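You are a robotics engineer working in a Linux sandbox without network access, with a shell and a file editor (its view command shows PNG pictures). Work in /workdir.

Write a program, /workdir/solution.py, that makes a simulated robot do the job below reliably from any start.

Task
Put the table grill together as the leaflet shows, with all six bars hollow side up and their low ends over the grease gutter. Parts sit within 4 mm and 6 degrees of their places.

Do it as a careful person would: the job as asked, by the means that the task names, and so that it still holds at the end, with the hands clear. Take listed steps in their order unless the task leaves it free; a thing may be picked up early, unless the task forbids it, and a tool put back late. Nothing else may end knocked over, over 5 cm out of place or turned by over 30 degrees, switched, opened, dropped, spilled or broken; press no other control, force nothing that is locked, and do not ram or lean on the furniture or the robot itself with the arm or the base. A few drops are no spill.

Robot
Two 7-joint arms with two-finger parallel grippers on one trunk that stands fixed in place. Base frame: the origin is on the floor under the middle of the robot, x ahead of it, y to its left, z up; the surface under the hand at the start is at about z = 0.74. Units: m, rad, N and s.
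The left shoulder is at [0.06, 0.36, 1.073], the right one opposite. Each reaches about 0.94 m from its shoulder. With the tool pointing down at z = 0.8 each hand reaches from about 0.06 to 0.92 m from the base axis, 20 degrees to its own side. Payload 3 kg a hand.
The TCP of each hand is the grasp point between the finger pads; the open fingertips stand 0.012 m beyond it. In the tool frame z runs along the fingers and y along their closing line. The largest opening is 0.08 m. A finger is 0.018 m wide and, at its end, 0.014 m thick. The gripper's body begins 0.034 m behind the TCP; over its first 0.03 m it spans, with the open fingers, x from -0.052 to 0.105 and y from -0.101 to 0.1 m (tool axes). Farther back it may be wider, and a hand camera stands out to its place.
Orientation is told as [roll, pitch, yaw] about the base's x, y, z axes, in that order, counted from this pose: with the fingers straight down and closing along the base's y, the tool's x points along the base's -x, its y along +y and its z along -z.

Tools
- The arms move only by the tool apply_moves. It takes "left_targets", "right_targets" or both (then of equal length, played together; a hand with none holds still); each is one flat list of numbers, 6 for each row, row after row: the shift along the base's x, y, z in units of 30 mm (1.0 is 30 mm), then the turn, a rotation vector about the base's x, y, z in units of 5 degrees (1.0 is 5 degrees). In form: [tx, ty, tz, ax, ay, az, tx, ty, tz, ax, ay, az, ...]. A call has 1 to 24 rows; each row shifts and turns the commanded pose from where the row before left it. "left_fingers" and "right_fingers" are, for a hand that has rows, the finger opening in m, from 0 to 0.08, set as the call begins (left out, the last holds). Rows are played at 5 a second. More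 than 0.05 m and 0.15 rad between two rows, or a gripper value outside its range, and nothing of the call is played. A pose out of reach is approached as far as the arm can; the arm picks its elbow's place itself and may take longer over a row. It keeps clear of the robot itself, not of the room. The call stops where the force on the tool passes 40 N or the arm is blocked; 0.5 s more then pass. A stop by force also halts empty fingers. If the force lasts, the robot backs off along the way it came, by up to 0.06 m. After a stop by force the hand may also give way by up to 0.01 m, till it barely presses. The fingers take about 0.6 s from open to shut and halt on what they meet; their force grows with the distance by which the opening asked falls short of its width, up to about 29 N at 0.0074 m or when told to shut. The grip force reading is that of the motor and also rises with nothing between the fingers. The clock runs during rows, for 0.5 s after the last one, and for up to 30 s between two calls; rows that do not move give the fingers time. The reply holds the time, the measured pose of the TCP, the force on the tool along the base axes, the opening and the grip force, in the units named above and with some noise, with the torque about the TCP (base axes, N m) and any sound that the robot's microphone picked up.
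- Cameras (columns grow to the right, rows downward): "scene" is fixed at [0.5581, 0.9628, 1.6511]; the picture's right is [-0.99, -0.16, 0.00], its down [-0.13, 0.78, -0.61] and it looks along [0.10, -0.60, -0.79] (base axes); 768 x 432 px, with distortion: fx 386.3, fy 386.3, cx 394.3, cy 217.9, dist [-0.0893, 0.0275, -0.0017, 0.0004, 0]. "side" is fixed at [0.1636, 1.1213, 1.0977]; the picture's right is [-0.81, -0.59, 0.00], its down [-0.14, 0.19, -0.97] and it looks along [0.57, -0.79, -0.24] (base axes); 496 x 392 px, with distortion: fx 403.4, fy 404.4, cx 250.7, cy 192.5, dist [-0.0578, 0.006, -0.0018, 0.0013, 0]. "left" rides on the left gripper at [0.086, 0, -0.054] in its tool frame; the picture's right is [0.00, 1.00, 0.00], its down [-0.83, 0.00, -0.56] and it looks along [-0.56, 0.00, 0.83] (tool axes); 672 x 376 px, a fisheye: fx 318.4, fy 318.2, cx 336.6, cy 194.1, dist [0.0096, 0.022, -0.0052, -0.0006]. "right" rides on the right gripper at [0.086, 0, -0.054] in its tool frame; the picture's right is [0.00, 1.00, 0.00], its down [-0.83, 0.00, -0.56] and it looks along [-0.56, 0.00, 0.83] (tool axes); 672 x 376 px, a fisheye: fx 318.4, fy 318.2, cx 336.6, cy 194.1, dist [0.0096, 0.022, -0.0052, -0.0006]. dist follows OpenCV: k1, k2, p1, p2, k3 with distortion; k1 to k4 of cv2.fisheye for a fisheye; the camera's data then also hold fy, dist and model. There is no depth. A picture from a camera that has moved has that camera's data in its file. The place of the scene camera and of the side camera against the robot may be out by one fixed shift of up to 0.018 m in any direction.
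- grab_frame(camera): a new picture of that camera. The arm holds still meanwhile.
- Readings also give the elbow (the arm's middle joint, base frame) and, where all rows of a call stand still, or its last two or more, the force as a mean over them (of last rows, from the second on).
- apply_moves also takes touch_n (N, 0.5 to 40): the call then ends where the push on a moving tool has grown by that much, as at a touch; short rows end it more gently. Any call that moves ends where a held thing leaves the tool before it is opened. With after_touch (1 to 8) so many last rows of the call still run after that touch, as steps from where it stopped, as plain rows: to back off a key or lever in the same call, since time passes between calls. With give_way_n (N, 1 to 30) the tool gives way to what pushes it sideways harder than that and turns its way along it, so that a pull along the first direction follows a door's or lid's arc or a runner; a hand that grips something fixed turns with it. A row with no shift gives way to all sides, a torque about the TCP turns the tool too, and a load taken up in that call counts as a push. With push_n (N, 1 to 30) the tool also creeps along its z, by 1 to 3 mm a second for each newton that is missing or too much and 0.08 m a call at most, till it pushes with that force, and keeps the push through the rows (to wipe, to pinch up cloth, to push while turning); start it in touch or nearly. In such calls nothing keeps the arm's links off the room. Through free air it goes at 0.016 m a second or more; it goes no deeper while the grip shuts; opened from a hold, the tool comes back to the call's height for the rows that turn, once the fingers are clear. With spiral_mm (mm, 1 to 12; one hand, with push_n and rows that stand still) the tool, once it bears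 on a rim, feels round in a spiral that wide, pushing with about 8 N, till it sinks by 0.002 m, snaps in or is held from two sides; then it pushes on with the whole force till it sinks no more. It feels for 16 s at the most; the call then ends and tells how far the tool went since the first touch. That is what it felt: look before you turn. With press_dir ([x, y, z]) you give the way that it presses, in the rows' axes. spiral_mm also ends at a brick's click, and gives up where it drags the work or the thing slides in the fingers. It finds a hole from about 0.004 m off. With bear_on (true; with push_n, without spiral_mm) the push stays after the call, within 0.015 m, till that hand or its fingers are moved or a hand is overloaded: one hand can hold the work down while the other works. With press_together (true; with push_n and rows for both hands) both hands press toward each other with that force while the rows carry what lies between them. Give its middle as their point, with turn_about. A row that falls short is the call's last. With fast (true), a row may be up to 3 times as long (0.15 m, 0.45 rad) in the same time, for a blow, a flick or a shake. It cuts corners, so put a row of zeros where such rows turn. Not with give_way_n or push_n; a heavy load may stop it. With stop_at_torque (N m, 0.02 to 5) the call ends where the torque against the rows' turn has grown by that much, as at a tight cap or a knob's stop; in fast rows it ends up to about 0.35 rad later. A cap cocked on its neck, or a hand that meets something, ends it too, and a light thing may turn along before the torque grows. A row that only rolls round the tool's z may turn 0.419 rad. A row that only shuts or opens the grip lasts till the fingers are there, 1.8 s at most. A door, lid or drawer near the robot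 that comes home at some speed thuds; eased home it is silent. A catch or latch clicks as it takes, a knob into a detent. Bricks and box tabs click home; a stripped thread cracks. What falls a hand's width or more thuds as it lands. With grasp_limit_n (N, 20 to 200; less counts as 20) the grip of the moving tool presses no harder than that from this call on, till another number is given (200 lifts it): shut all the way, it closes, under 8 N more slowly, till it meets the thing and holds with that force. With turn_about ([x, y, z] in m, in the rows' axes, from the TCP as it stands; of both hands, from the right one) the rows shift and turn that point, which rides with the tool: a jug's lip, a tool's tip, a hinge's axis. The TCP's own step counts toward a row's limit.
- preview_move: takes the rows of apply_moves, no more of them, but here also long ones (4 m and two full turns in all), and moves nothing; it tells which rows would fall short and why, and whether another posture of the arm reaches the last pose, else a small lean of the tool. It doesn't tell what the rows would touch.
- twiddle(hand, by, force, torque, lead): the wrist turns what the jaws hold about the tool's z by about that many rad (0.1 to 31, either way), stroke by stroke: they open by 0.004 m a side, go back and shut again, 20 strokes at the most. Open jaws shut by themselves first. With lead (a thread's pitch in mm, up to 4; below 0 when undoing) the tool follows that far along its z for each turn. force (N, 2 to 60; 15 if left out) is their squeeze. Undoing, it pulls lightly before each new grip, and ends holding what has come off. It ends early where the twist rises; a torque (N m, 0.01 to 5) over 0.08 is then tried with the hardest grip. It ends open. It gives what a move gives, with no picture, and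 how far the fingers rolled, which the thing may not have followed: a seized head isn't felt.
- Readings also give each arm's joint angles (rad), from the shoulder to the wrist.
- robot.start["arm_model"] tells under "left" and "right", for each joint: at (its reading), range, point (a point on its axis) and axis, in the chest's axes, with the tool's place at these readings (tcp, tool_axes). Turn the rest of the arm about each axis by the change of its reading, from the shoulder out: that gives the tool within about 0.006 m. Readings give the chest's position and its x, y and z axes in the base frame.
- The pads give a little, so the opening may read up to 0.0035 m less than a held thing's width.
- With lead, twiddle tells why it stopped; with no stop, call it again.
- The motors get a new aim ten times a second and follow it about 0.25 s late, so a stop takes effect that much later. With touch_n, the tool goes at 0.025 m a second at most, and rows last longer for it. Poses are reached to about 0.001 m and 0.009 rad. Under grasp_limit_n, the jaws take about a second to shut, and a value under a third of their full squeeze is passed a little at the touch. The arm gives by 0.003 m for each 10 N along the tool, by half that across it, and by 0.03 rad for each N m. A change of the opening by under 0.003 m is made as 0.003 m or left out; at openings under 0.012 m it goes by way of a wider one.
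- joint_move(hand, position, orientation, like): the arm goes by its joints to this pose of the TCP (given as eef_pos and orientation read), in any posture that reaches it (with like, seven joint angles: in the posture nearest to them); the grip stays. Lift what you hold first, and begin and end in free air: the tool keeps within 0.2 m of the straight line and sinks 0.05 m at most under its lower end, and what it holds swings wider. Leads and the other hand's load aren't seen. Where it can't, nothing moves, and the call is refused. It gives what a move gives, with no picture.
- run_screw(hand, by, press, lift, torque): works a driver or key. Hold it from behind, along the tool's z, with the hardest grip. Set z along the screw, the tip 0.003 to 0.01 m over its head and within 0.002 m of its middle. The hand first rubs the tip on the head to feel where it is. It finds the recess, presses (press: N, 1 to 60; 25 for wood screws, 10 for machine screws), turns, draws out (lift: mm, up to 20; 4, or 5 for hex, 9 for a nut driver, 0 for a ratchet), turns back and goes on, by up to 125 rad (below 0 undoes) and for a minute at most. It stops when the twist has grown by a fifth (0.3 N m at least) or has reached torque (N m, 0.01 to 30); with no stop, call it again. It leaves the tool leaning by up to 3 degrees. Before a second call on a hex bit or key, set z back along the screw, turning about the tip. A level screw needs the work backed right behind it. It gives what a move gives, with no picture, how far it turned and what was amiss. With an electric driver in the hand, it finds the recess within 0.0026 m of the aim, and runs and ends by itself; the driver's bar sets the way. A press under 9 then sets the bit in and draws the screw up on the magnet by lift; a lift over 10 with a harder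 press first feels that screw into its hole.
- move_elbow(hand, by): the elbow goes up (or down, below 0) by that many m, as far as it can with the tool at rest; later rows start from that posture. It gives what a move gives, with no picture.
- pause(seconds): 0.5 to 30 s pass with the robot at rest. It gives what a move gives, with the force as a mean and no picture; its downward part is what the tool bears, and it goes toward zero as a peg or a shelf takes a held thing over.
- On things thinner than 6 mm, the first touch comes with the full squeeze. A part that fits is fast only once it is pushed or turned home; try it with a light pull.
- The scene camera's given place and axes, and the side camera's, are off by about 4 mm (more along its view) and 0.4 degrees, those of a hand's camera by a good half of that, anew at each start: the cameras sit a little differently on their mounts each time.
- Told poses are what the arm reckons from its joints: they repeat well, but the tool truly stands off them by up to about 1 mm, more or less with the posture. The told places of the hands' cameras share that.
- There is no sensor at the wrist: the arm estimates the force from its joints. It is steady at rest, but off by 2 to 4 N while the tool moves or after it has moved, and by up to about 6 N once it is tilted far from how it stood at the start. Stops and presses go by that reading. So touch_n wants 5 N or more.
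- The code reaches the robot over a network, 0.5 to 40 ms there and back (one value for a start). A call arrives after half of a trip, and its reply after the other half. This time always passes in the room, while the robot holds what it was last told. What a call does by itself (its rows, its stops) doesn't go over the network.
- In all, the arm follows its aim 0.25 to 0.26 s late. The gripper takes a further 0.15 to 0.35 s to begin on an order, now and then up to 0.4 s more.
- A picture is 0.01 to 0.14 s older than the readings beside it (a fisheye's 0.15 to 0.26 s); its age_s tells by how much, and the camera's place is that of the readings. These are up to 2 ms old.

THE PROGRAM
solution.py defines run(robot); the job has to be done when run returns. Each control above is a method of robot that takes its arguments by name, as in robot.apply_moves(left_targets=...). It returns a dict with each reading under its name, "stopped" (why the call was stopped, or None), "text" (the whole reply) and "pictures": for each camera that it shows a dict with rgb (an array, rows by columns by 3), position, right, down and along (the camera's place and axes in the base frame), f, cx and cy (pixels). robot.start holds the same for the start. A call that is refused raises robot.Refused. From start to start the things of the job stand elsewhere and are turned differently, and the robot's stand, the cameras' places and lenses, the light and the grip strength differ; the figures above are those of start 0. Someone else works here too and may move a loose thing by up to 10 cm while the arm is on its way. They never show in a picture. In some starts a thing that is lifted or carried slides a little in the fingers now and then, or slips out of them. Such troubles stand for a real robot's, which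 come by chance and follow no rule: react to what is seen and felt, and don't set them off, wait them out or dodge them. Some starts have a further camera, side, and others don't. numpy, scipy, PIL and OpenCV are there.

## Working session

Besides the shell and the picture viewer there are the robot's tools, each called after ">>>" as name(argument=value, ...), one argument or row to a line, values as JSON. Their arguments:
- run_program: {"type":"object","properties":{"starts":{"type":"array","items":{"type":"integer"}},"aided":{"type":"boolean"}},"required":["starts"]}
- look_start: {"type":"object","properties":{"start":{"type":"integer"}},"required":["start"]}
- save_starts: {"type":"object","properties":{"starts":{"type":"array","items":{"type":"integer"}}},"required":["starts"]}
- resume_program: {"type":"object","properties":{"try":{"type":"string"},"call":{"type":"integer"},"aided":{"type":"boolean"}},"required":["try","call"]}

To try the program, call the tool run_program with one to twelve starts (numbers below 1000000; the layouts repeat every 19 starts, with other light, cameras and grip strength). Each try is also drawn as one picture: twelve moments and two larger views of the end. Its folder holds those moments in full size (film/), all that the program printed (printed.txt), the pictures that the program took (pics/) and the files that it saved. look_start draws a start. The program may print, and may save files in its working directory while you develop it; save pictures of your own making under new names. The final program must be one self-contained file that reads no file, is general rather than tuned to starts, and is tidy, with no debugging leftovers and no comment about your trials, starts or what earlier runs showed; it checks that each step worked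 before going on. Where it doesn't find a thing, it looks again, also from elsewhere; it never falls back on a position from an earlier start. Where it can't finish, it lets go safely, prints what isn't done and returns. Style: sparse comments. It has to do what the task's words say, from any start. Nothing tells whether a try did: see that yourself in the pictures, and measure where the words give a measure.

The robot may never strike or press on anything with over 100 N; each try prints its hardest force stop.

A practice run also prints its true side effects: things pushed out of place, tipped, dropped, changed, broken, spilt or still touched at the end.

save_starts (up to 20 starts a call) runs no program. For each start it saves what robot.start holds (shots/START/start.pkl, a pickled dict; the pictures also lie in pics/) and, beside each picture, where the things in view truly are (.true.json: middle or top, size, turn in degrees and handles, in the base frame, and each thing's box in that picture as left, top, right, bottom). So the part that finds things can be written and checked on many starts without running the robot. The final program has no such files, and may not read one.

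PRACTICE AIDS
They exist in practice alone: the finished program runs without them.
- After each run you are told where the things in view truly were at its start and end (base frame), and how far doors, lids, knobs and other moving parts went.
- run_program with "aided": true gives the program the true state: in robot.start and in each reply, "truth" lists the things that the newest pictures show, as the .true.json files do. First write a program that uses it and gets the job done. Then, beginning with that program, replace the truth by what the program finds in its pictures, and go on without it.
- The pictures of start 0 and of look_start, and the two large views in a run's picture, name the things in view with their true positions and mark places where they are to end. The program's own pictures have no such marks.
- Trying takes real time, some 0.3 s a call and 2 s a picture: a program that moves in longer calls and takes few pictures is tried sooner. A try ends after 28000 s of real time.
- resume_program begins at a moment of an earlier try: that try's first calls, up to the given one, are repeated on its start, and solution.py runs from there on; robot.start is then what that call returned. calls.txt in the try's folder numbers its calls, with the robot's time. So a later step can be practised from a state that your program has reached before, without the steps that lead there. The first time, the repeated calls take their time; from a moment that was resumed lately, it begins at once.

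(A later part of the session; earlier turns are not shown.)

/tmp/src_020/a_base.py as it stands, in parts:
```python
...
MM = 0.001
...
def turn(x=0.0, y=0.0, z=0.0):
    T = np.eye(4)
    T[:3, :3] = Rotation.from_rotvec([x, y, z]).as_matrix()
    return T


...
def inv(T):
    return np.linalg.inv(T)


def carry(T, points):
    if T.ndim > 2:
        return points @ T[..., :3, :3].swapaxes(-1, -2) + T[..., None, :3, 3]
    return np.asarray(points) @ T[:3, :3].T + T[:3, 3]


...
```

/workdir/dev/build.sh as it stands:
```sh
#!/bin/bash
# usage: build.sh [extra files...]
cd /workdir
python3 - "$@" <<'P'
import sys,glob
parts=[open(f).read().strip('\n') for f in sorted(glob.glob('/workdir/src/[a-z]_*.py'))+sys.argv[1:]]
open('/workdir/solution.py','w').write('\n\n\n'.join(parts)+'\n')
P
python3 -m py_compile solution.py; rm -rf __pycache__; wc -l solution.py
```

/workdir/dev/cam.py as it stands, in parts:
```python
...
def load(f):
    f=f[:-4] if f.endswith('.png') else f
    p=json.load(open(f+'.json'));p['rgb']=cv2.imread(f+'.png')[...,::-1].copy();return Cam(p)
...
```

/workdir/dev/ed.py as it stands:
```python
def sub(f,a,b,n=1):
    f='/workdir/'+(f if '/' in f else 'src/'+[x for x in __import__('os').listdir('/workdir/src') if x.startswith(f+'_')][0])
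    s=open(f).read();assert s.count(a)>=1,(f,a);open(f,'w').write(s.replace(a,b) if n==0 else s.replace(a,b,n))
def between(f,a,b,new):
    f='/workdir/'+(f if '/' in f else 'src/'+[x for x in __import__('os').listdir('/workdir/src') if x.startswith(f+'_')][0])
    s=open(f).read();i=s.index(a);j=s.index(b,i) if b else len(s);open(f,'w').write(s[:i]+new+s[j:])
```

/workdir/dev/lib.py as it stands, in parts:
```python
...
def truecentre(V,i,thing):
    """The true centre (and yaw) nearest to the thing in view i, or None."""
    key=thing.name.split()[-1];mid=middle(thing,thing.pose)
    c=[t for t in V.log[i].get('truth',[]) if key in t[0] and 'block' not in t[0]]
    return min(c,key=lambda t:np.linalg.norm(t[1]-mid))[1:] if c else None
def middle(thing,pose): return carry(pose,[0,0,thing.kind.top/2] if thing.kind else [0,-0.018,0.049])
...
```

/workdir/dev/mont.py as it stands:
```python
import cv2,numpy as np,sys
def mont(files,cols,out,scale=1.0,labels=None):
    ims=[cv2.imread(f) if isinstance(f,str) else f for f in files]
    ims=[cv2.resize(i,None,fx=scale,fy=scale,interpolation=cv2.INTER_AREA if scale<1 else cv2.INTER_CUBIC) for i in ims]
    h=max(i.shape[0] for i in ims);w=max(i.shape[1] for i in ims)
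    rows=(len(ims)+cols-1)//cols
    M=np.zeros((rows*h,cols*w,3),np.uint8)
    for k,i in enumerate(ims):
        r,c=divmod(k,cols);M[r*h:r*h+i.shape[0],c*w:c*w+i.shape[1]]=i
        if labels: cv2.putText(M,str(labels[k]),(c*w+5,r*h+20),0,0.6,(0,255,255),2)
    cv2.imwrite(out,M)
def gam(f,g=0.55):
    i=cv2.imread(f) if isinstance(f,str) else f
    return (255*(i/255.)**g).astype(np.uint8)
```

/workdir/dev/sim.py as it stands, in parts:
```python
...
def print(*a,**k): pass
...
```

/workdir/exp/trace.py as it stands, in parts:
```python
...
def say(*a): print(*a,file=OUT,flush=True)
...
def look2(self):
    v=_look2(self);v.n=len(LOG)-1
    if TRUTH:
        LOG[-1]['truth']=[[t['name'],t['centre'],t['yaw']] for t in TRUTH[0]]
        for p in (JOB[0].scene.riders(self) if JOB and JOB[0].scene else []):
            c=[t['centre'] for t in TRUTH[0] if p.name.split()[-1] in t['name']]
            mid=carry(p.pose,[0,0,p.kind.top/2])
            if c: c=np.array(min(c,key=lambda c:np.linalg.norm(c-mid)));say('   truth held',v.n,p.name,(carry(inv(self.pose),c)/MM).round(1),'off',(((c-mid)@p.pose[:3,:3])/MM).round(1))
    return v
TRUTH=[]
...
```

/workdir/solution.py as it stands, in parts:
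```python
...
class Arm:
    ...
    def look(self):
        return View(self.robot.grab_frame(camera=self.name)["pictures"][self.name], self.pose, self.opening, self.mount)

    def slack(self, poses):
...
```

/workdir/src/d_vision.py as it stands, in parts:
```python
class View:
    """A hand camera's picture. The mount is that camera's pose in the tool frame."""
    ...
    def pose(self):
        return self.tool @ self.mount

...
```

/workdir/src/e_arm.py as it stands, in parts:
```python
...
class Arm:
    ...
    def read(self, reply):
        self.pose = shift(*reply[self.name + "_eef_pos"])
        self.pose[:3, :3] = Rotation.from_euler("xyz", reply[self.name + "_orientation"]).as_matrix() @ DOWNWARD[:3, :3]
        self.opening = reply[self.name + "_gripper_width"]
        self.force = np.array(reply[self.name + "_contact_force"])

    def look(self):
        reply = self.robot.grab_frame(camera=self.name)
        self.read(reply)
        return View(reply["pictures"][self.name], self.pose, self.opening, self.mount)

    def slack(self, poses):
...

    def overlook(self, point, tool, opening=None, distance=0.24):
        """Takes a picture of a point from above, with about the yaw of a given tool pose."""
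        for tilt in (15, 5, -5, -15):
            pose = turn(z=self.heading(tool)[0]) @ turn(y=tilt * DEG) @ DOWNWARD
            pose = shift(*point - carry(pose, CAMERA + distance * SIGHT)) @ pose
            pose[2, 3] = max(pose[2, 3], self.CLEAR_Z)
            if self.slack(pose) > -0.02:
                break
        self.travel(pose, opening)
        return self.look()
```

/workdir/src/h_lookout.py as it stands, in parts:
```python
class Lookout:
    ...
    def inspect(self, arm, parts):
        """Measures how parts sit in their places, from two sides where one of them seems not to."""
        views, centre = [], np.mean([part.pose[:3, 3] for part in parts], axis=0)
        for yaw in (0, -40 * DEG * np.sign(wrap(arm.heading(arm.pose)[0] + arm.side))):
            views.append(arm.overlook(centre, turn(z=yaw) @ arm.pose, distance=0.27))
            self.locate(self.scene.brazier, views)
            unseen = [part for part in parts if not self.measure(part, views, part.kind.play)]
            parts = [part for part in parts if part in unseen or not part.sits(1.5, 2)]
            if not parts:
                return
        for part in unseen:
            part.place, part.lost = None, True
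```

View /workdir/dev/m1.png

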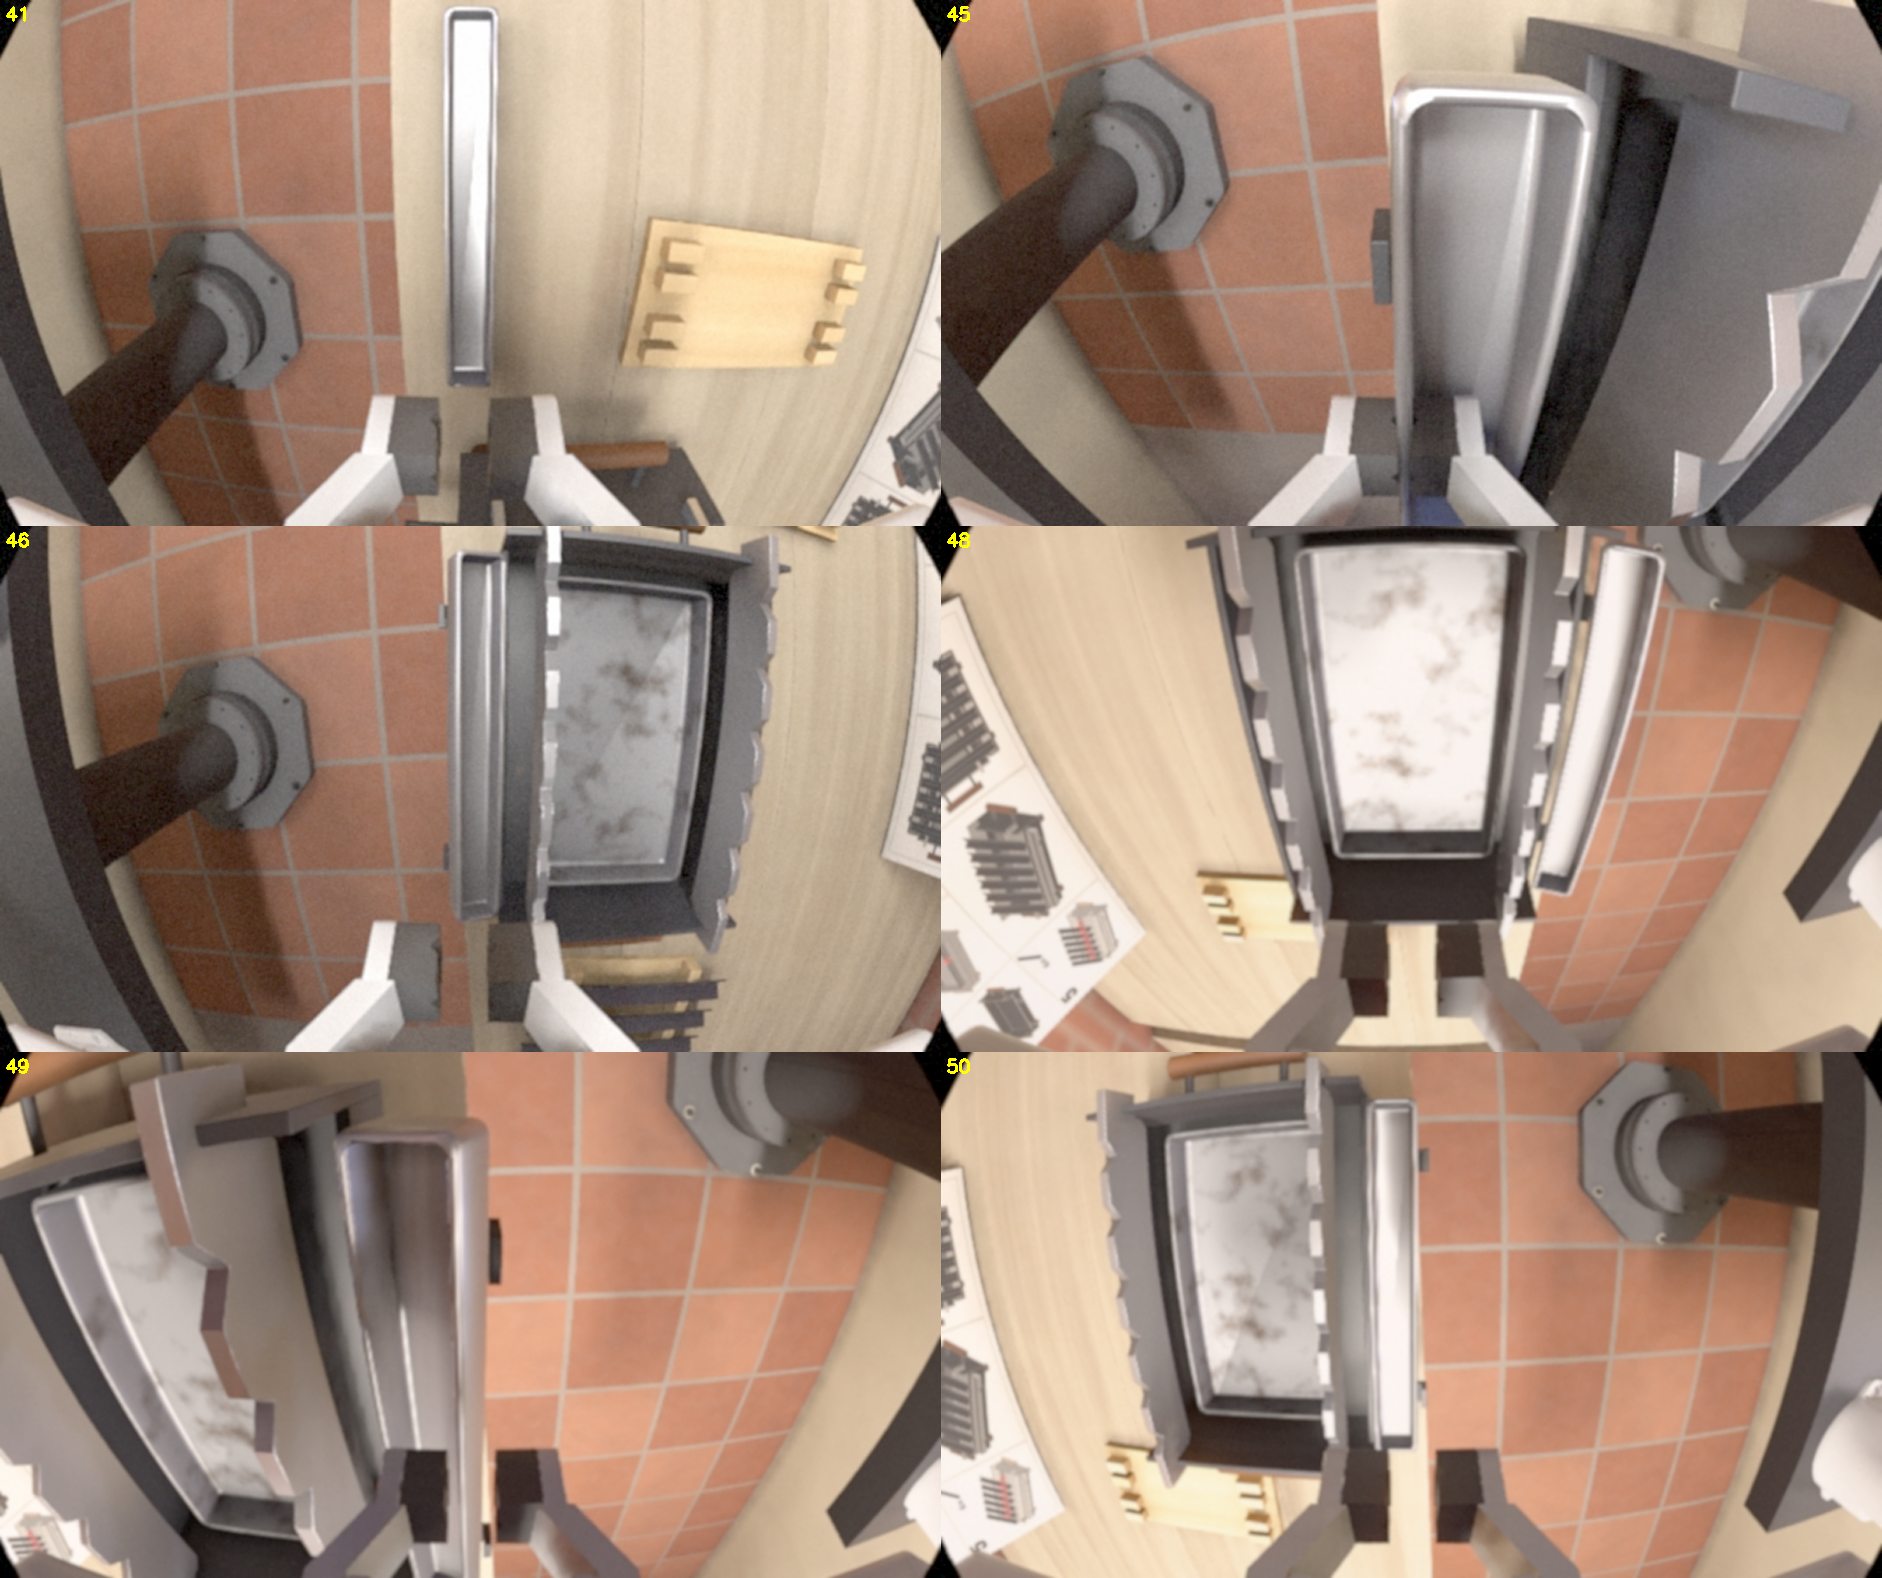

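```bash
cd /workdir/dev; python3 - <<'E'
from ed import *
sub('e','opening=None, distance=0.24','opening=None, distance=0.28')
sub('h','turn(z=yaw) @ arm.pose, distance=0.27)','turn(z=yaw) @ arm.pose)')
sub('exp/trace.py',"[[t['name'],t['centre'],t['yaw']] for t in TRUTH[0]]","[[t['name'],t['centre'],t['yaw'],t.get('size')] for t in TRUTH[0]]")
sub('dev/lib.py',"-mid))[1:] if c","-mid))[1:3] if c")
E
python3 -c "
import json,glob
f=sorted(glob.glob('/workdir/shots/0/pics/*.true.json'))[0];print(json.load(open(f))['things'][:2])"; cd ..; dev/build.sh exp/common.py exp/trace.py; python3 -c "import solution" ; rm -f trace.txt
```

```text
[{'name': 'table brazier', 'centre': [0.767, 0.216, 0.789], 'size': [0.308, 0.202, 0.098], 'yaw': -84.0, 'tilt': 0, 'foot_top_z': [0.74, 0.838], 'box': [129, 201, 362, 337]}, {'name': 'coal pan', 'centre': [0.732, 0.678, 0.754], 'size': [0.204, 0.11, 0.028], 'yaw': 143.0, 'tilt': 0, 'foot_top_z': [0.74, 0.768], 'box': [488, 152, 618, 286]}]
1497 solution.py
```

>>> run_program(
  starts=[106,107,108,109,110,111,112,113,114,115,116,117],
  aided=true,
)

```text
start 106: the program ran to its end; ended at 0 s after 1 calls; force stops 0; side effects: none; picture: runs/021_start106/film.png
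truly, at the start (base frame, m): table brazier middle [0.737, 0.09, 0.789], turned -90.0 degrees; coal pan middle [0.755, 0.532, 0.754], turned 10.0 degrees; grease gutter middle [0.578, 0.156, 0.75], turned -101.0 degrees; notched rail middle [0.723, 0.372, 0.771], turned -5.0 degrees; notched rail middle [0.719, 0.322, 0.771], turned -5.0 degrees; grill bar middle [0.826, -0.196, 0.769], turned -123.0 degrees; grill bar middle [0.804, -0.229, 0.769], turned -123.0 degrees; grill bar middle [0.782, -0.263, 0.769], turned -123.0 degrees; grill bar middle [0.76, -0.296, 0.769], turned -123.0 degrees; grill bar middle [0.738, -0.33, 0.769], turned -123.0 degrees; grill bar middle [0.716, -0.363, 0.769], turned -123.0 degrees; notched block middle [0.771, -0.28, 0.754], turned -123.0 degrees; slotted block middle [0.721, 0.347, 0.752], turned -95.0 degrees
truly, at the end (base frame, m): table brazier middle [0.737, 0.09, 0.789], turned -90.0 degrees; coal pan middle [0.755, 0.532, 0.754], turned 10.0 degrees; grease gutter middle [0.578, 0.156, 0.75], turned -101.0 degrees; notched rail middle [0.723, 0.372, 0.771], turned -5.0 degrees; notched rail middle [0.719, 0.322, 0.771], turned -5.0 degrees; grill bar middle [0.826, -0.196, 0.769], turned -123.0 degrees; grill bar middle [0.804, -0.229, 0.769], turned -123.0 degrees; grill bar middle [0.782, -0.263, 0.769], turned -123.0 degrees; grill bar middle [0.76, -0.296, 0.769], turned -123.0 degrees; grill bar middle [0.738, -0.33, 0.769], turned -123.0 degrees; grill bar middle [0.716, -0.363, 0.769], turned -123.0 degrees; notched block middle [0.771, -0.28, 0.754], turned -123.0 degrees; slotted block middle [0.721, 0.347, 0.752], turned -95.0 degrees
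;json.dump(LOG,open('log.json','w'));return v
  File "solution.py", line 573, in look
    self.read(reply)
    ~~~~~~~~~^^^^^^^
  File "solution.py", line 566, in read
    self.pose = shift(*reply[self.name + "_eef_pos"])
                       ~~~~~^^^^^^^^^^^^^^^^^^^^^^^^
KeyError: 'left_eef_pos'

real 1 cpu 1

start 107: the program ran to its end; ended at 0 s after 1 calls; force stops 0; side effects: none; picture: runs/021_start107/film.png
truly, at the start (base frame, m): table brazier middle [0.803, 0.229, 0.789], turned -93.0 degrees; coal pan middle [0.846, 0.674, 0.754], turned 50.0 degrees; grease gutter middle [0.574, -0.094, 0.75], turned -85.0 degrees; notched rail middle [0.674, 0.48, 0.771], turned 2.0 degrees; notched rail middle [0.675, 0.43, 0.771], turned 2.0 degrees; grill bar middle [0.721, 0.017, 0.769], turned -86.0 degrees; grill bar middle [0.723, -0.023, 0.769], turned -86.0 degrees; grill bar middle [0.726, -0.062, 0.769], turned -86.0 degrees; grill bar middle [0.729, -0.102, 0.769], turned -86.0 degrees; grill bar middle [0.731, -0.142, 0.769], turned -86.0 degrees; grill bar middle [0.734, -0.182, 0.769], turned -86.0 degrees; notched block middle [0.727, -0.082, 0.754], turned -86.0 degrees; slotted block middle [0.674, 0.455, 0.752], turned -88.0 degrees
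truly, at the end (base frame, m): table brazier middle [0.803, 0.229, 0.789], turned -93.0 degrees; coal pan middle [0.846, 0.674, 0.754], turned 50.0 degrees; grease gutter middle [0.574, -0.094, 0.75], turned -85.0 degrees; notched rail middle [0.674, 0.48, 0.771], turned 2.0 degrees; notched rail middle [0.675, 0.43, 0.771], turned 2.0 degrees; grill bar middle [0.721, 0.017, 0.769], turned -86.0 degrees; grill bar middle [0.723, -0.023, 0.769], turned -86.0 degrees; grill bar middle [0.726, -0.062, 0.769], turned -86.0 degrees; grill bar middle [0.729, -0.102, 0.769], turned -86.0 degrees; grill bar middle [0.731, -0.142, 0.769], turned -86.0 degrees; grill bar middle [0.734, -0.182, 0.769], turned -86.0 degrees; notched block middle [0.727, -0.082, 0.754], turned -86.0 degrees; slotted block middle [0.674, 0.455, 0.752], turned -88.0 degrees
;json.dump(LOG,open('log.json','w'));return v
  File "solution.py", line 573, in look
    self.read(reply)
    ~~~~~~~~~^^^^^^^
  File "solution.py", line 566, in read
    self.pose = shift(*reply[self.name + "_eef_pos"])
                       ~~~~~^^^^^^^^^^^^^^^^^^^^^^^^
KeyError: 'left_eef_pos'

real 1 cpu 1

start 108: the program ran to its end; ended at 0 s after 1 calls; force stops 0; side effects: none; picture: runs/021_start108/film.png
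truly, at the start (base frame, m): table brazier middle [0.818, 0.103, 0.789], turned -87.0 degrees; coal pan middle [0.717, 0.582, 0.754], turned 70.0 degrees; grease gutter middle [0.569, 0.17, 0.75], turned -92.0 degrees; notched rail middle [0.781, 0.374, 0.771], turned 9.0 degrees; notched rail middle [0.789, 0.325, 0.771], turned 9.0 degrees; grill bar middle [0.62, -0.106, 0.769], turned -78.0 degrees; grill bar middle [0.628, -0.145, 0.769], turned -78.0 degrees; grill bar middle [0.636, -0.185, 0.769], turned -78.0 degrees; grill bar middle [0.644, -0.224, 0.769], turned -78.0 degrees; grill bar middle [0.652, -0.263, 0.769], turned -78.0 degrees; grill bar middle [0.66, -0.302, 0.769], turned -78.0 degrees; notched block middle [0.64, -0.204, 0.754], turned -78.0 degrees; slotted block middle [0.785, 0.349, 0.752], turned -81.0 degrees
truly, at the end (base frame, m): table brazier middle [0.818, 0.103, 0.789], turned -87.0 degrees; coal pan middle [0.717, 0.582, 0.754], turned 70.0 degrees; grease gutter middle [0.569, 0.17, 0.75], turned -92.0 degrees; notched rail middle [0.781, 0.374, 0.771], turned 9.0 degrees; notched rail middle [0.789, 0.325, 0.771], turned 9.0 degrees; grill bar middle [0.62, -0.106, 0.769], turned -78.0 degrees; grill bar middle [0.628, -0.145, 0.769], turned -78.0 degrees; grill bar middle [0.636, -0.185, 0.769], turned -78.0 degrees; grill bar middle [0.644, -0.224, 0.769], turned -78.0 degrees; grill bar middle [0.652, -0.263, 0.769], turned -78.0 degrees; grill bar middle [0.66, -0.302, 0.769], turned -78.0 degrees; notched block middle [0.64, -0.204, 0.754], turned -78.0 degrees; slotted block middle [0.785, 0.349, 0.752], turned -81.0 degrees
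;json.dump(LOG,open('log.json','w'));return v
  File "solution.py", line 573, in look
    self.read(reply)
    ~~~~~~~~~^^^^^^^
  File "solution.py", line 566, in read
    self.pose = shift(*reply[self.name + "_eef_pos"])
                       ~~~~~^^^^^^^^^^^^^^^^^^^^^^^^
KeyError: 'left_eef_pos'

real 1 cpu 1

start 109: the program ran to its end; ended at 0 s after 1 calls; force stops 0; side effects: none; picture: runs/021_start109/film.png
truly, at the start (base frame, m): table brazier middle [0.743, 0.167, 0.789], turned -95.0 degrees; coal pan middle [0.788, 0.637, 0.754], turned 116.0 degrees; grease gutter middle [0.569, 0.191, 0.75], turned -93.0 degrees; notched rail middle [0.69, 0.423, 0.771], turned 2.0 degrees; notched rail middle [0.691, 0.373, 0.771], turned 2.0 degrees; grill bar middle [0.701, -0.059, 0.769], turned -112.0 degrees; grill bar middle [0.687, -0.096, 0.769], turned -112.0 degrees; grill bar middle [0.672, -0.133, 0.769], turned -112.0 degrees; grill bar middle [0.657, -0.171, 0.769], turned -112.0 degrees; grill bar middle [0.642, -0.208, 0.769], turned -112.0 degrees; grill bar middle [0.628, -0.245, 0.769], turned -112.0 degrees; notched block middle [0.664, -0.152, 0.754], turned -112.0 degrees; slotted block middle [0.691, 0.398, 0.752], turned -88.0 degrees
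truly, at the end (base frame, m): table brazier middle [0.743, 0.167, 0.789], turned -95.0 degrees; coal pan middle [0.788, 0.637, 0.754], turned 116.0 degrees; grease gutter middle [0.569, 0.191, 0.75], turned -93.0 degrees; notched rail middle [0.69, 0.423, 0.771], turned 2.0 degrees; notched rail middle [0.691, 0.373, 0.771], turned 2.0 degrees; grill bar middle [0.701, -0.059, 0.769], turned -112.0 degrees; grill bar middle [0.687, -0.096, 0.769], turned -112.0 degrees; grill bar middle [0.672, -0.133, 0.769], turned -112.0 degrees; grill bar middle [0.657, -0.171, 0.769], turned -112.0 degrees; grill bar middle [0.642, -0.208, 0.769], turned -112.0 degrees; grill bar middle [0.628, -0.245, 0.769], turned -112.0 degrees; notched block middle [0.664, -0.152, 0.754], turned -112.0 degrees; slotted block middle [0.691, 0.398, 0.752], turned -88.0 degrees
;json.dump(LOG,open('log.json','w'));return v
  File "solution.py", line 573, in look
    self.read(reply)
    ~~~~~~~~~^^^^^^^
  File "solution.py", line 566, in read
    self.pose = shift(*reply[self.name + "_eef_pos"])
                       ~~~~~^^^^^^^^^^^^^^^^^^^^^^^^
KeyError: 'left_eef_pos'

real 1 cpu 1

start 110: the program ran to its end; ended at 0 s after 1 calls; force stops 0; side effects: none; picture: runs/021_start110/film.png
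truly, at the start (base frame, m): table brazier middle [0.768, 0.149, 0.789], turned -179.0 degrees; coal pan middle [0.715, 0.683, 0.754], turned -110.0 degrees; grease gutter middle [0.665, 0.321, 0.75], turned -168.0 degrees; notched rail middle [0.666, 0.49, 0.771], turned 1.0 degrees; notched rail middle [0.667, 0.44, 0.771], turned 1.0 degrees; grill bar middle [0.731, -0.021, 0.769], turned -71.0 degrees; grill bar middle [0.744, -0.059, 0.769], turned -71.0 degrees; grill bar middle [0.757, -0.096, 0.769], turned -71.0 degrees; grill bar middle [0.77, -0.134, 0.769], turned -71.0 degrees; grill bar middle [0.783, -0.172, 0.769], turned -71.0 degrees; grill bar middle [0.796, -0.21, 0.769], turned -71.0 degrees; slotted block middle [0.667, 0.465, 0.752], turned -89.0 degrees; notched block middle [0.763, -0.115, 0.754], turned -71.0 degrees
truly, at the end (base frame, m): table brazier middle [0.768, 0.149, 0.789], turned -179.0 degrees; coal pan middle [0.715, 0.683, 0.754], turned -110.0 degrees; grease gutter middle [0.665, 0.321, 0.75], turned -168.0 degrees; notched rail middle [0.666, 0.49, 0.771], turned 1.0 degrees; notched rail middle [0.667, 0.44, 0.771], turned 1.0 degrees; grill bar middle [0.731, -0.021, 0.769], turned -71.0 degrees; grill bar middle [0.744, -0.059, 0.769], turned -71.0 degrees; grill bar middle [0.757, -0.096, 0.769], turned -71.0 degrees; grill bar middle [0.77, -0.134, 0.769], turned -71.0 degrees; grill bar middle [0.783, -0.172, 0.769], turned -71.0 degrees; grill bar middle [0.796, -0.21, 0.769], turned -71.0 degrees; slotted block middle [0.667, 0.465, 0.752], turned -89.0 degrees; notched block middle [0.763, -0.115, 0.754], turned -71.0 degrees
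;json.dump(LOG,open('log.json','w'));return v
  File "solution.py", line 573, in look
    self.read(reply)
    ~~~~~~~~~^^^^^^^
  File "solution.py", line 566, in read
    self.pose = shift(*reply[self.name + "_eef_pos"])
                       ~~~~~^^^^^^^^^^^^^^^^^^^^^^^^
KeyError: 'left_eef_pos'

real 1 cpu 1

start 111: the program ran to its end; ended at 0 s after 1 calls; force stops 0; side effects: none; picture: runs/021_start111/film.png
truly, at the start (base frame, m): table brazier middle [0.809, 0.235, 0.789], turned -87.0 degrees; coal pan middle [0.776, 0.673, 0.754], turned -128.0 degrees; grease gutter middle [0.628, 0.2, 0.75], turned 113.0 degrees; notched rail middle [0.756, 0.506, 0.771], turned -6.0 degrees; notched rail middle [0.751, 0.456, 0.771], turned -6.0 degrees; grill bar middle [0.694, 0.019, 0.769], turned -90.0 degrees; grill bar middle [0.694, -0.021, 0.769], turned -90.0 degrees; grill bar middle [0.694, -0.061, 0.769], turned -90.0 degrees; grill bar middle [0.694, -0.101, 0.769], turned -90.0 degrees; grill bar middle [0.694, -0.141, 0.769], turned -90.0 degrees; grill bar middle [0.694, -0.181, 0.769], turned -90.0 degrees; notched block middle [0.694, -0.081, 0.754], turned -90.0 degrees; slotted block middle [0.754, 0.481, 0.752], turned -96.0 degrees
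truly, at the end (base frame, m): table brazier middle [0.809, 0.235, 0.789], turned -87.0 degrees; coal pan middle [0.776, 0.673, 0.754], turned -128.0 degrees; grease gutter middle [0.628, 0.2, 0.75], turned 113.0 degrees; notched rail middle [0.756, 0.506, 0.771], turned -6.0 degrees; notched rail middle [0.751, 0.456, 0.771], turned -6.0 degrees; grill bar middle [0.694, 0.019, 0.769], turned -90.0 degrees; grill bar middle [0.694, -0.021, 0.769], turned -90.0 degrees; grill bar middle [0.694, -0.061, 0.769], turned -90.0 degrees; grill bar middle [0.694, -0.101, 0.769], turned -90.0 degrees; grill bar middle [0.694, -0.141, 0.769], turned -90.0 degrees; grill bar middle [0.694, -0.181, 0.769], turned -90.0 degrees; notched block middle [0.694, -0.081, 0.754], turned -90.0 degrees; slotted block middle [0.754, 0.481, 0.752], turned -96.0 degrees
;json.dump(LOG,open('log.json','w'));return v
  File "solution.py", line 573, in look
    self.read(reply)
    ~~~~~~~~~^^^^^^^
  File "solution.py", line 566, in read
    self.pose = shift(*reply[self.name + "_eef_pos"])
                       ~~~~~^^^^^^^^^^^^^^^^^^^^^^^^
KeyError: 'left_eef_pos'

real 1 cpu 1

start 112: the program ran to its end; ended at 0 s after 1 calls; force stops 0; side effects: none; picture: runs/021_start112/film.png
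truly, at the start (base frame, m): table brazier middle [0.769, 0.052, 0.789], turned -92.0 degrees; coal pan middle [0.765, 0.523, 0.754], turned 100.0 degrees; grease gutter middle [0.581, 0.12, 0.75], turned 95.0 degrees; notched rail middle [0.803, 0.313, 0.771], turned 3.0 degrees; notched rail middle [0.805, 0.263, 0.771], turned 3.0 degrees; grill bar middle [0.758, -0.184, 0.769], turned -98.0 degrees; grill bar middle [0.753, -0.224, 0.769], turned -98.0 degrees; grill bar middle [0.747, -0.263, 0.769], turned -98.0 degrees; grill bar middle [0.742, -0.303, 0.769], turned -98.0 degrees; grill bar middle [0.737, -0.343, 0.769], turned -98.0 degrees; grill bar middle [0.731, -0.382, 0.769], turned -98.0 degrees; notched block middle [0.745, -0.283, 0.754], turned -98.0 degrees; slotted block middle [0.804, 0.288, 0.752], turned -87.0 degrees
truly, at the end (base frame, m): table brazier middle [0.769, 0.052, 0.789], turned -92.0 degrees; coal pan middle [0.765, 0.523, 0.754], turned 100.0 degrees; grease gutter middle [0.581, 0.12, 0.75], turned 95.0 degrees; notched rail middle [0.803, 0.313, 0.771], turned 3.0 degrees; notched rail middle [0.805, 0.263, 0.771], turned 3.0 degrees; grill bar middle [0.758, -0.184, 0.769], turned -98.0 degrees; grill bar middle [0.753, -0.224, 0.769], turned -98.0 degrees; grill bar middle [0.747, -0.263, 0.769], turned -98.0 degrees; grill bar middle [0.742, -0.303, 0.769], turned -98.0 degrees; grill bar middle [0.737, -0.343, 0.769], turned -98.0 degrees; grill bar middle [0.731, -0.382, 0.769], turned -98.0 degrees; notched block middle [0.745, -0.283, 0.754], turned -98.0 degrees; slotted block middle [0.804, 0.288, 0.752], turned -87.0 degrees
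;json.dump(LOG,open('log.json','w'));return v
  File "solution.py", line 573, in look
    self.read(reply)
    ~~~~~~~~~^^^^^^^
  File "solution.py", line 566, in read
    self.pose = shift(*reply[self.name + "_eef_pos"])
                       ~~~~~^^^^^^^^^^^^^^^^^^^^^^^^
KeyError: 'left_eef_pos'

real 1 cpu 1

start 113: the program ran to its end; ended at 0 s after 1 calls; force stops 0; side effects: none; picture: runs/021_start113/film.png
truly, at the start (base frame, m): table brazier middle [0.813, 0.073, 0.789], turned -102.0 degrees; coal pan middle [0.852, 0.469, 0.754], turned 21.0 degrees; grease gutter middle [0.639, 0.054, 0.75], turned 83.0 degrees; notched rail middle [0.74, 0.34, 0.771], turned 0.0 degrees; notched rail middle [0.74, 0.29, 0.771], turned 0.0 degrees; grill bar middle [0.806, -0.187, 0.769], turned -116.0 degrees; grill bar middle [0.789, -0.223, 0.769], turned -116.0 degrees; grill bar middle [0.771, -0.259, 0.769], turned -116.0 degrees; grill bar middle [0.753, -0.295, 0.769], turned -116.0 degrees; grill bar middle [0.736, -0.331, 0.769], turned -116.0 degrees; grill bar middle [0.718, -0.366, 0.769], turned -116.0 degrees; slotted block middle [0.74, 0.315, 0.752], turned -90.0 degrees
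truly, at the end (base frame, m): table brazier middle [0.813, 0.073, 0.789], turned -102.0 degrees; coal pan middle [0.852, 0.469, 0.754], turned 21.0 degrees; grease gutter middle [0.639, 0.054, 0.75], turned 83.0 degrees; notched rail middle [0.74, 0.34, 0.771], turned 0.0 degrees; notched rail middle [0.74, 0.29, 0.771], turned 0.0 degrees; grill bar middle [0.806, -0.187, 0.769], turned -116.0 degrees; grill bar middle [0.789, -0.223, 0.769], turned -116.0 degrees; grill bar middle [0.771, -0.259, 0.769], turned -116.0 degrees; grill bar middle [0.753, -0.295, 0.769], turned -116.0 degrees; grill bar middle [0.736, -0.331, 0.769], turned -116.0 degrees; grill bar middle [0.718, -0.366, 0.769], turned -116.0 degrees; slotted block middle [0.74, 0.315, 0.752], turned -90.0 degrees
;json.dump(LOG,open('log.json','w'));return v
  File "solution.py", line 573, in look
    self.read(reply)
    ~~~~~~~~~^^^^^^^
  File "solution.py", line 566, in read
    self.pose = shift(*reply[self.name + "_eef_pos"])
                       ~~~~~^^^^^^^^^^^^^^^^^^^^^^^^
KeyError: 'left_eef_pos'

real 1 cpu 1

start 114: the program ran to its end; ended at 0 s after 1 calls; force stops 0; side effects: none; picture: runs/021_start114/film.png
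truly, at the start (base frame, m): table brazier middle [0.767, 0.216, 0.789], turned -84.0 degrees; coal pan middle [0.732, 0.678, 0.754], turned 143.0 degrees; grease gutter middle [0.57, 0.243, 0.75], turned -99.0 degrees; notched rail middle [0.802, 0.503, 0.771], turned 9.0 degrees; notched rail middle [0.81, 0.454, 0.771], turned 9.0 degrees; grill bar middle [0.696, -0.001, 0.769], turned -88.0 degrees; grill bar middle [0.697, -0.041, 0.769], turned -88.0 degrees; grill bar middle [0.698, -0.081, 0.769], turned -88.0 degrees; grill bar middle [0.699, -0.121, 0.769], turned -88.0 degrees; grill bar middle [0.701, -0.161, 0.769], turned -88.0 degrees; grill bar middle [0.702, -0.201, 0.769], turned -88.0 degrees; notched block middle [0.699, -0.101, 0.754], turned -88.0 degrees
truly, at the end (base frame, m): table brazier middle [0.767, 0.216, 0.789], turned -84.0 degrees; coal pan middle [0.732, 0.678, 0.754], turned 143.0 degrees; grease gutter middle [0.57, 0.243, 0.75], turned -99.0 degrees; notched rail middle [0.802, 0.503, 0.771], turned 9.0 degrees; notched rail middle [0.81, 0.454, 0.771], turned 9.0 degrees; grill bar middle [0.696, -0.001, 0.769], turned -88.0 degrees; grill bar middle [0.697, -0.041, 0.769], turned -88.0 degrees; grill bar middle [0.698, -0.081, 0.769], turned -88.0 degrees; grill bar middle [0.699, -0.121, 0.769], turned -88.0 degrees; grill bar middle [0.701, -0.161, 0.769], turned -88.0 degrees; grill bar middle [0.702, -0.201, 0.769], turned -88.0 degrees; notched block middle [0.699, -0.101, 0.754], turned -88.0 degrees
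;json.dump(LOG,open('log.json','w'));return v
  File "solution.py", line 573, in look
    self.read(reply)
    ~~~~~~~~~^^^^^^^
  File "solution.py", line 566, in read
    self.pose = shift(*reply[self.name + "_eef_pos"])
                       ~~~~~^^^^^^^^^^^^^^^^^^^^^^^^
KeyError: 'left_eef_pos'

real 1 cpu 1

start 115: the program ran to its end; ended at 0 s after 1 calls; force stops 0; side effects: none; picture: runs/021_start115/film.png
truly, at the start (base frame, m): table brazier middle [0.752, 0.23, 0.789], turned -174.0 degrees; coal pan middle [0.796, 0.633, 0.754], turned -105.0 degrees; grease gutter middle [0.732, 0.046, 0.75], turned -179.0 degrees; notched rail middle [0.737, 0.452, 0.771], turned 1.0 degrees; notched rail middle [0.738, 0.402, 0.771], turned 1.0 degrees; grill bar middle [0.83, -0.066, 0.769], turned -88.0 degrees; grill bar middle [0.831, -0.106, 0.769], turned -88.0 degrees; grill bar middle [0.832, -0.146, 0.769], turned -88.0 degrees; grill bar middle [0.833, -0.186, 0.769], turned -88.0 degrees; grill bar middle [0.834, -0.226, 0.769], turned -88.0 degrees; grill bar middle [0.836, -0.266, 0.769], turned -88.0 degrees; slotted block middle [0.737, 0.427, 0.752], turned -89.0 degrees; notched block middle [0.833, -0.166, 0.754], turned -88.0 degrees
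truly, at the end (base frame, m): table brazier middle [0.752, 0.23, 0.789], turned -174.0 degrees; coal pan middle [0.796, 0.633, 0.754], turned -105.0 degrees; grease gutter middle [0.732, 0.046, 0.75], turned -179.0 degrees; notched rail middle [0.737, 0.452, 0.771], turned 1.0 degrees; notched rail middle [0.738, 0.402, 0.771], turned 1.0 degrees; grill bar middle [0.83, -0.066, 0.769], turned -88.0 degrees; grill bar middle [0.831, -0.106, 0.769], turned -88.0 degrees; grill bar middle [0.832, -0.146, 0.769], turned -88.0 degrees; grill bar middle [0.833, -0.186, 0.769], turned -88.0 degrees; grill bar middle [0.834, -0.226, 0.769], turned -88.0 degrees; grill bar middle [0.836, -0.266, 0.769], turned -88.0 degrees; slotted block middle [0.737, 0.427, 0.752], turned -89.0 degrees; notched block middle [0.833, -0.166, 0.754], turned -88.0 degrees
;json.dump(LOG,open('log.json','w'));return v
  File "solution.py", line 573, in look
    self.read(reply)
    ~~~~~~~~~^^^^^^^
  File "solution.py", line 566, in read
    self.pose = shift(*reply[self.name + "_eef_pos"])
                       ~~~~~^^^^^^^^^^^^^^^^^^^^^^^^
KeyError: 'left_eef_pos'

real 1 cpu 1

start 116: the program ran to its end; ended at 0 s after 1 calls; force stops 0; side effects: none; picture: runs/021_start116/film.png
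truly, at the start (base frame, m): table brazier middle [0.748, 0.165, 0.789], turned -93.0 degrees; coal pan middle [0.729, 0.659, 0.754], turned 50.0 degrees; grease gutter middle [0.603, -0.017, 0.75], turned 88.0 degrees; notched rail middle [0.811, 0.451, 0.771], turned 11.0 degrees; notched rail middle [0.82, 0.402, 0.771], turned 11.0 degrees; grill bar middle [0.765, -0.034, 0.769], turned -88.0 degrees; grill bar middle [0.766, -0.074, 0.769], turned -88.0 degrees; grill bar middle [0.768, -0.114, 0.769], turned -88.0 degrees; grill bar middle [0.769, -0.154, 0.769], turned -88.0 degrees; grill bar middle [0.77, -0.194, 0.769], turned -88.0 degrees; grill bar middle [0.771, -0.234, 0.769], turned -88.0 degrees; notched block middle [0.768, -0.134, 0.754], turned -88.0 degrees; slotted block middle [0.816, 0.426, 0.752], turned -79.0 degrees
truly, at the end (base frame, m): table brazier middle [0.748, 0.165, 0.789], turned -93.0 degrees; coal pan middle [0.729, 0.659, 0.754], turned 50.0 degrees; grease gutter middle [0.603, -0.017, 0.75], turned 88.0 degrees; notched rail middle [0.811, 0.451, 0.771], turned 11.0 degrees; notched rail middle [0.82, 0.402, 0.771], turned 11.0 degrees; grill bar middle [0.765, -0.034, 0.769], turned -88.0 degrees; grill bar middle [0.766, -0.074, 0.769], turned -88.0 degrees; grill bar middle [0.768, -0.114, 0.769], turned -88.0 degrees; grill bar middle [0.769, -0.154, 0.769], turned -88.0 degrees; grill bar middle [0.77, -0.194, 0.769], turned -88.0 degrees; grill bar middle [0.771, -0.234, 0.769], turned -88.0 degrees; notched block middle [0.768, -0.134, 0.754], turned -88.0 degrees; slotted block middle [0.816, 0.426, 0.752], turned -79.0 degrees
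;json.dump(LOG,open('log.json','w'));return v
  File "solution.py", line 573, in look
    self.read(reply)
    ~~~~~~~~~^^^^^^^
  File "solution.py", line 566, in read
    self.pose = shift(*reply[self.name + "_eef_pos"])
                       ~~~~~^^^^^^^^^^^^^^^^^^^^^^^^
KeyError: 'left_eef_pos'

real 1 cpu 1

start 117: the program ran to its end; ended at 0 s after 1 calls; force stops 0; side effects: none; picture: runs/021_start117/film.png
truly, at the start (base frame, m): table brazier middle [0.75, 0.168, 0.789], turned -92.0 degrees; coal pan middle [0.723, 0.635, 0.754], turned 68.0 degrees; grease gutter middle [0.592, 0.066, 0.75], turned -100.0 degrees; notched rail middle [0.805, 0.444, 0.771], turned -2.0 degrees; notched rail middle [0.803, 0.394, 0.771], turned -2.0 degrees; grill bar middle [0.84, -0.076, 0.769], turned -120.0 degrees; grill bar middle [0.82, -0.111, 0.769], turned -120.0 degrees; grill bar middle [0.8, -0.146, 0.769], turned -120.0 degrees; grill bar middle [0.78, -0.181, 0.769], turned -120.0 degrees; grill bar middle [0.761, -0.215, 0.769], turned -120.0 degrees; grill bar middle [0.741, -0.25, 0.769], turned -120.0 degrees; notched block middle [0.79, -0.163, 0.754], turned -120.0 degrees
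truly, at the end (base frame, m): table brazier middle [0.75, 0.168, 0.789], turned -92.0 degrees; coal pan middle [0.723, 0.635, 0.754], turned 68.0 degrees; grease gutter middle [0.592, 0.066, 0.75], turned -100.0 degrees; notched rail middle [0.805, 0.444, 0.771], turned -2.0 degrees; notched rail middle [0.803, 0.394, 0.771], turned -2.0 degrees; grill bar middle [0.84, -0.076, 0.769], turned -120.0 degrees; grill bar middle [0.82, -0.111, 0.769], turned -120.0 degrees; grill bar middle [0.8, -0.146, 0.769], turned -120.0 degrees; grill bar middle [0.78, -0.181, 0.769], turned -120.0 degrees; grill bar middle [0.761, -0.215, 0.769], turned -120.0 degrees; grill bar middle [0.741, -0.25, 0.769], turned -120.0 degrees; notched block middle [0.79, -0.163, 0.754], turned -120.0 degrees
;json.dump(LOG,open('log.json','w'));return v
  File "solution.py", line 573, in look
    self.read(reply)
    ~~~~~~~~~^^^^^^^
  File "solution.py", line 566, in read
    self.pose = shift(*reply[self.name + "_eef_pos"])
                       ~~~~~^^^^^^^^^^^^^^^^^^^^^^^^
KeyError: 'left_eef_pos'

real 1 cpu 1
```

```bash
cd /workdir/dev; rm -rf ../runs/021*; python3 - <<'E'
from ed import *
sub('e','''        reply = self.robot.grab_frame(camera=self.name)
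        self.read(reply)
        return View(reply["pictures"][self.name], self.pose, self.opening, self.mount)
''','''        return View(self.robot.grab_frame(camera=self.name)["pictures"][self.name], self.pose, self.opening, self.mount)
''')
sub('exp/trace.py',"t['yaw'],t.get('size')]","t['yaw'],t.get('tilt'),t.get('foot_top_z')]")
between('exp/trace.py',"            c=[t['centre'] for t in TRUTH[0]","    return v",'''            c=[t for t in TRUTH[0] if p.name.split()[-1] in t['name']]
            mid=carry(p.pose,[0,0,p.kind.top/2])
            if c: t=min(c,key=lambda t:np.linalg.norm(t['centre']-mid));c=np.array(t['centre']);say('   truth held',v.n,p.name,(carry(inv(self.pose),c)/MM).round(1),'off',(((c-mid)@p.pose[:3,:3])/MM).round(1),'tilt',t['tilt'],'h',round((t['foot_top_z'][1]-t['foot_top_z'][0])/MM))
''')
E
cd ..; dev/build.sh exp/common.py exp/trace.py
```

```text
1495 solution.py
```

>>> run_program(
  starts=[106],
  aided=true,
)

```text
start 106: the program ran to its end; ended at 434 s after 231 calls; force stops 0; side effects: none; picture: runs/022_start106/film.png
truly, at the start (base frame, m): table brazier middle [0.737, 0.09, 0.789], turned -90.0 degrees; coal pan middle [0.755, 0.532, 0.754], turned 10.0 degrees; grease gutter middle [0.578, 0.156, 0.75], turned -101.0 degrees; notched rail middle [0.723, 0.372, 0.771], turned -5.0 degrees; notched rail middle [0.719, 0.322, 0.771], turned -5.0 degrees; grill bar middle [0.826, -0.196, 0.769], turned -123.0 degrees; grill bar middle [0.804, -0.229, 0.769], turned -123.0 degrees; grill bar middle [0.782, -0.263, 0.769], turned -123.0 degrees; grill bar middle [0.76, -0.296, 0.769], turned -123.0 degrees; grill bar middle [0.738, -0.33, 0.769], turned -123.0 degrees; grill bar middle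 [0.716, -0.363, 0.769], turned -123.0 degrees; notched block middle [0.771, -0.28, 0.754], turned -123.0 degrees; slotted block middle [0.721, 0.347, 0.752], turned -95.0 degrees
truly, at the end (base frame, m): table brazier middle [0.737, 0.09, 0.789], turned -90.0 degrees; coal pan middle [0.754, 0.09, 0.778], turned -90.0 degrees; grease gutter middle [0.655, 0.091, 0.808], turned -89.0 degrees; notched rail middle [0.814, 0.09, 0.831], turned -90.0 degrees; notched rail middle [0.694, 0.09, 0.823], turned -90.0 degrees; grill bar middle [0.742, 0.036, 0.846], turned -90.0 degrees; grill bar middle [0.742, 0.0, 0.846], turned -90.0 degrees; grill bar middle [0.742, 0.072, 0.846], turned -90.0 degrees; grill bar middle [0.742, 0.108, 0.846], turned -90.0 degrees; grill bar middle [0.742, 0.144, 0.846], turned -90.0 degrees; grill bar middle [0.742, 0.18, 0.846], turned -90.0 degrees
The grill is put together.
real 371 cpu 43
```

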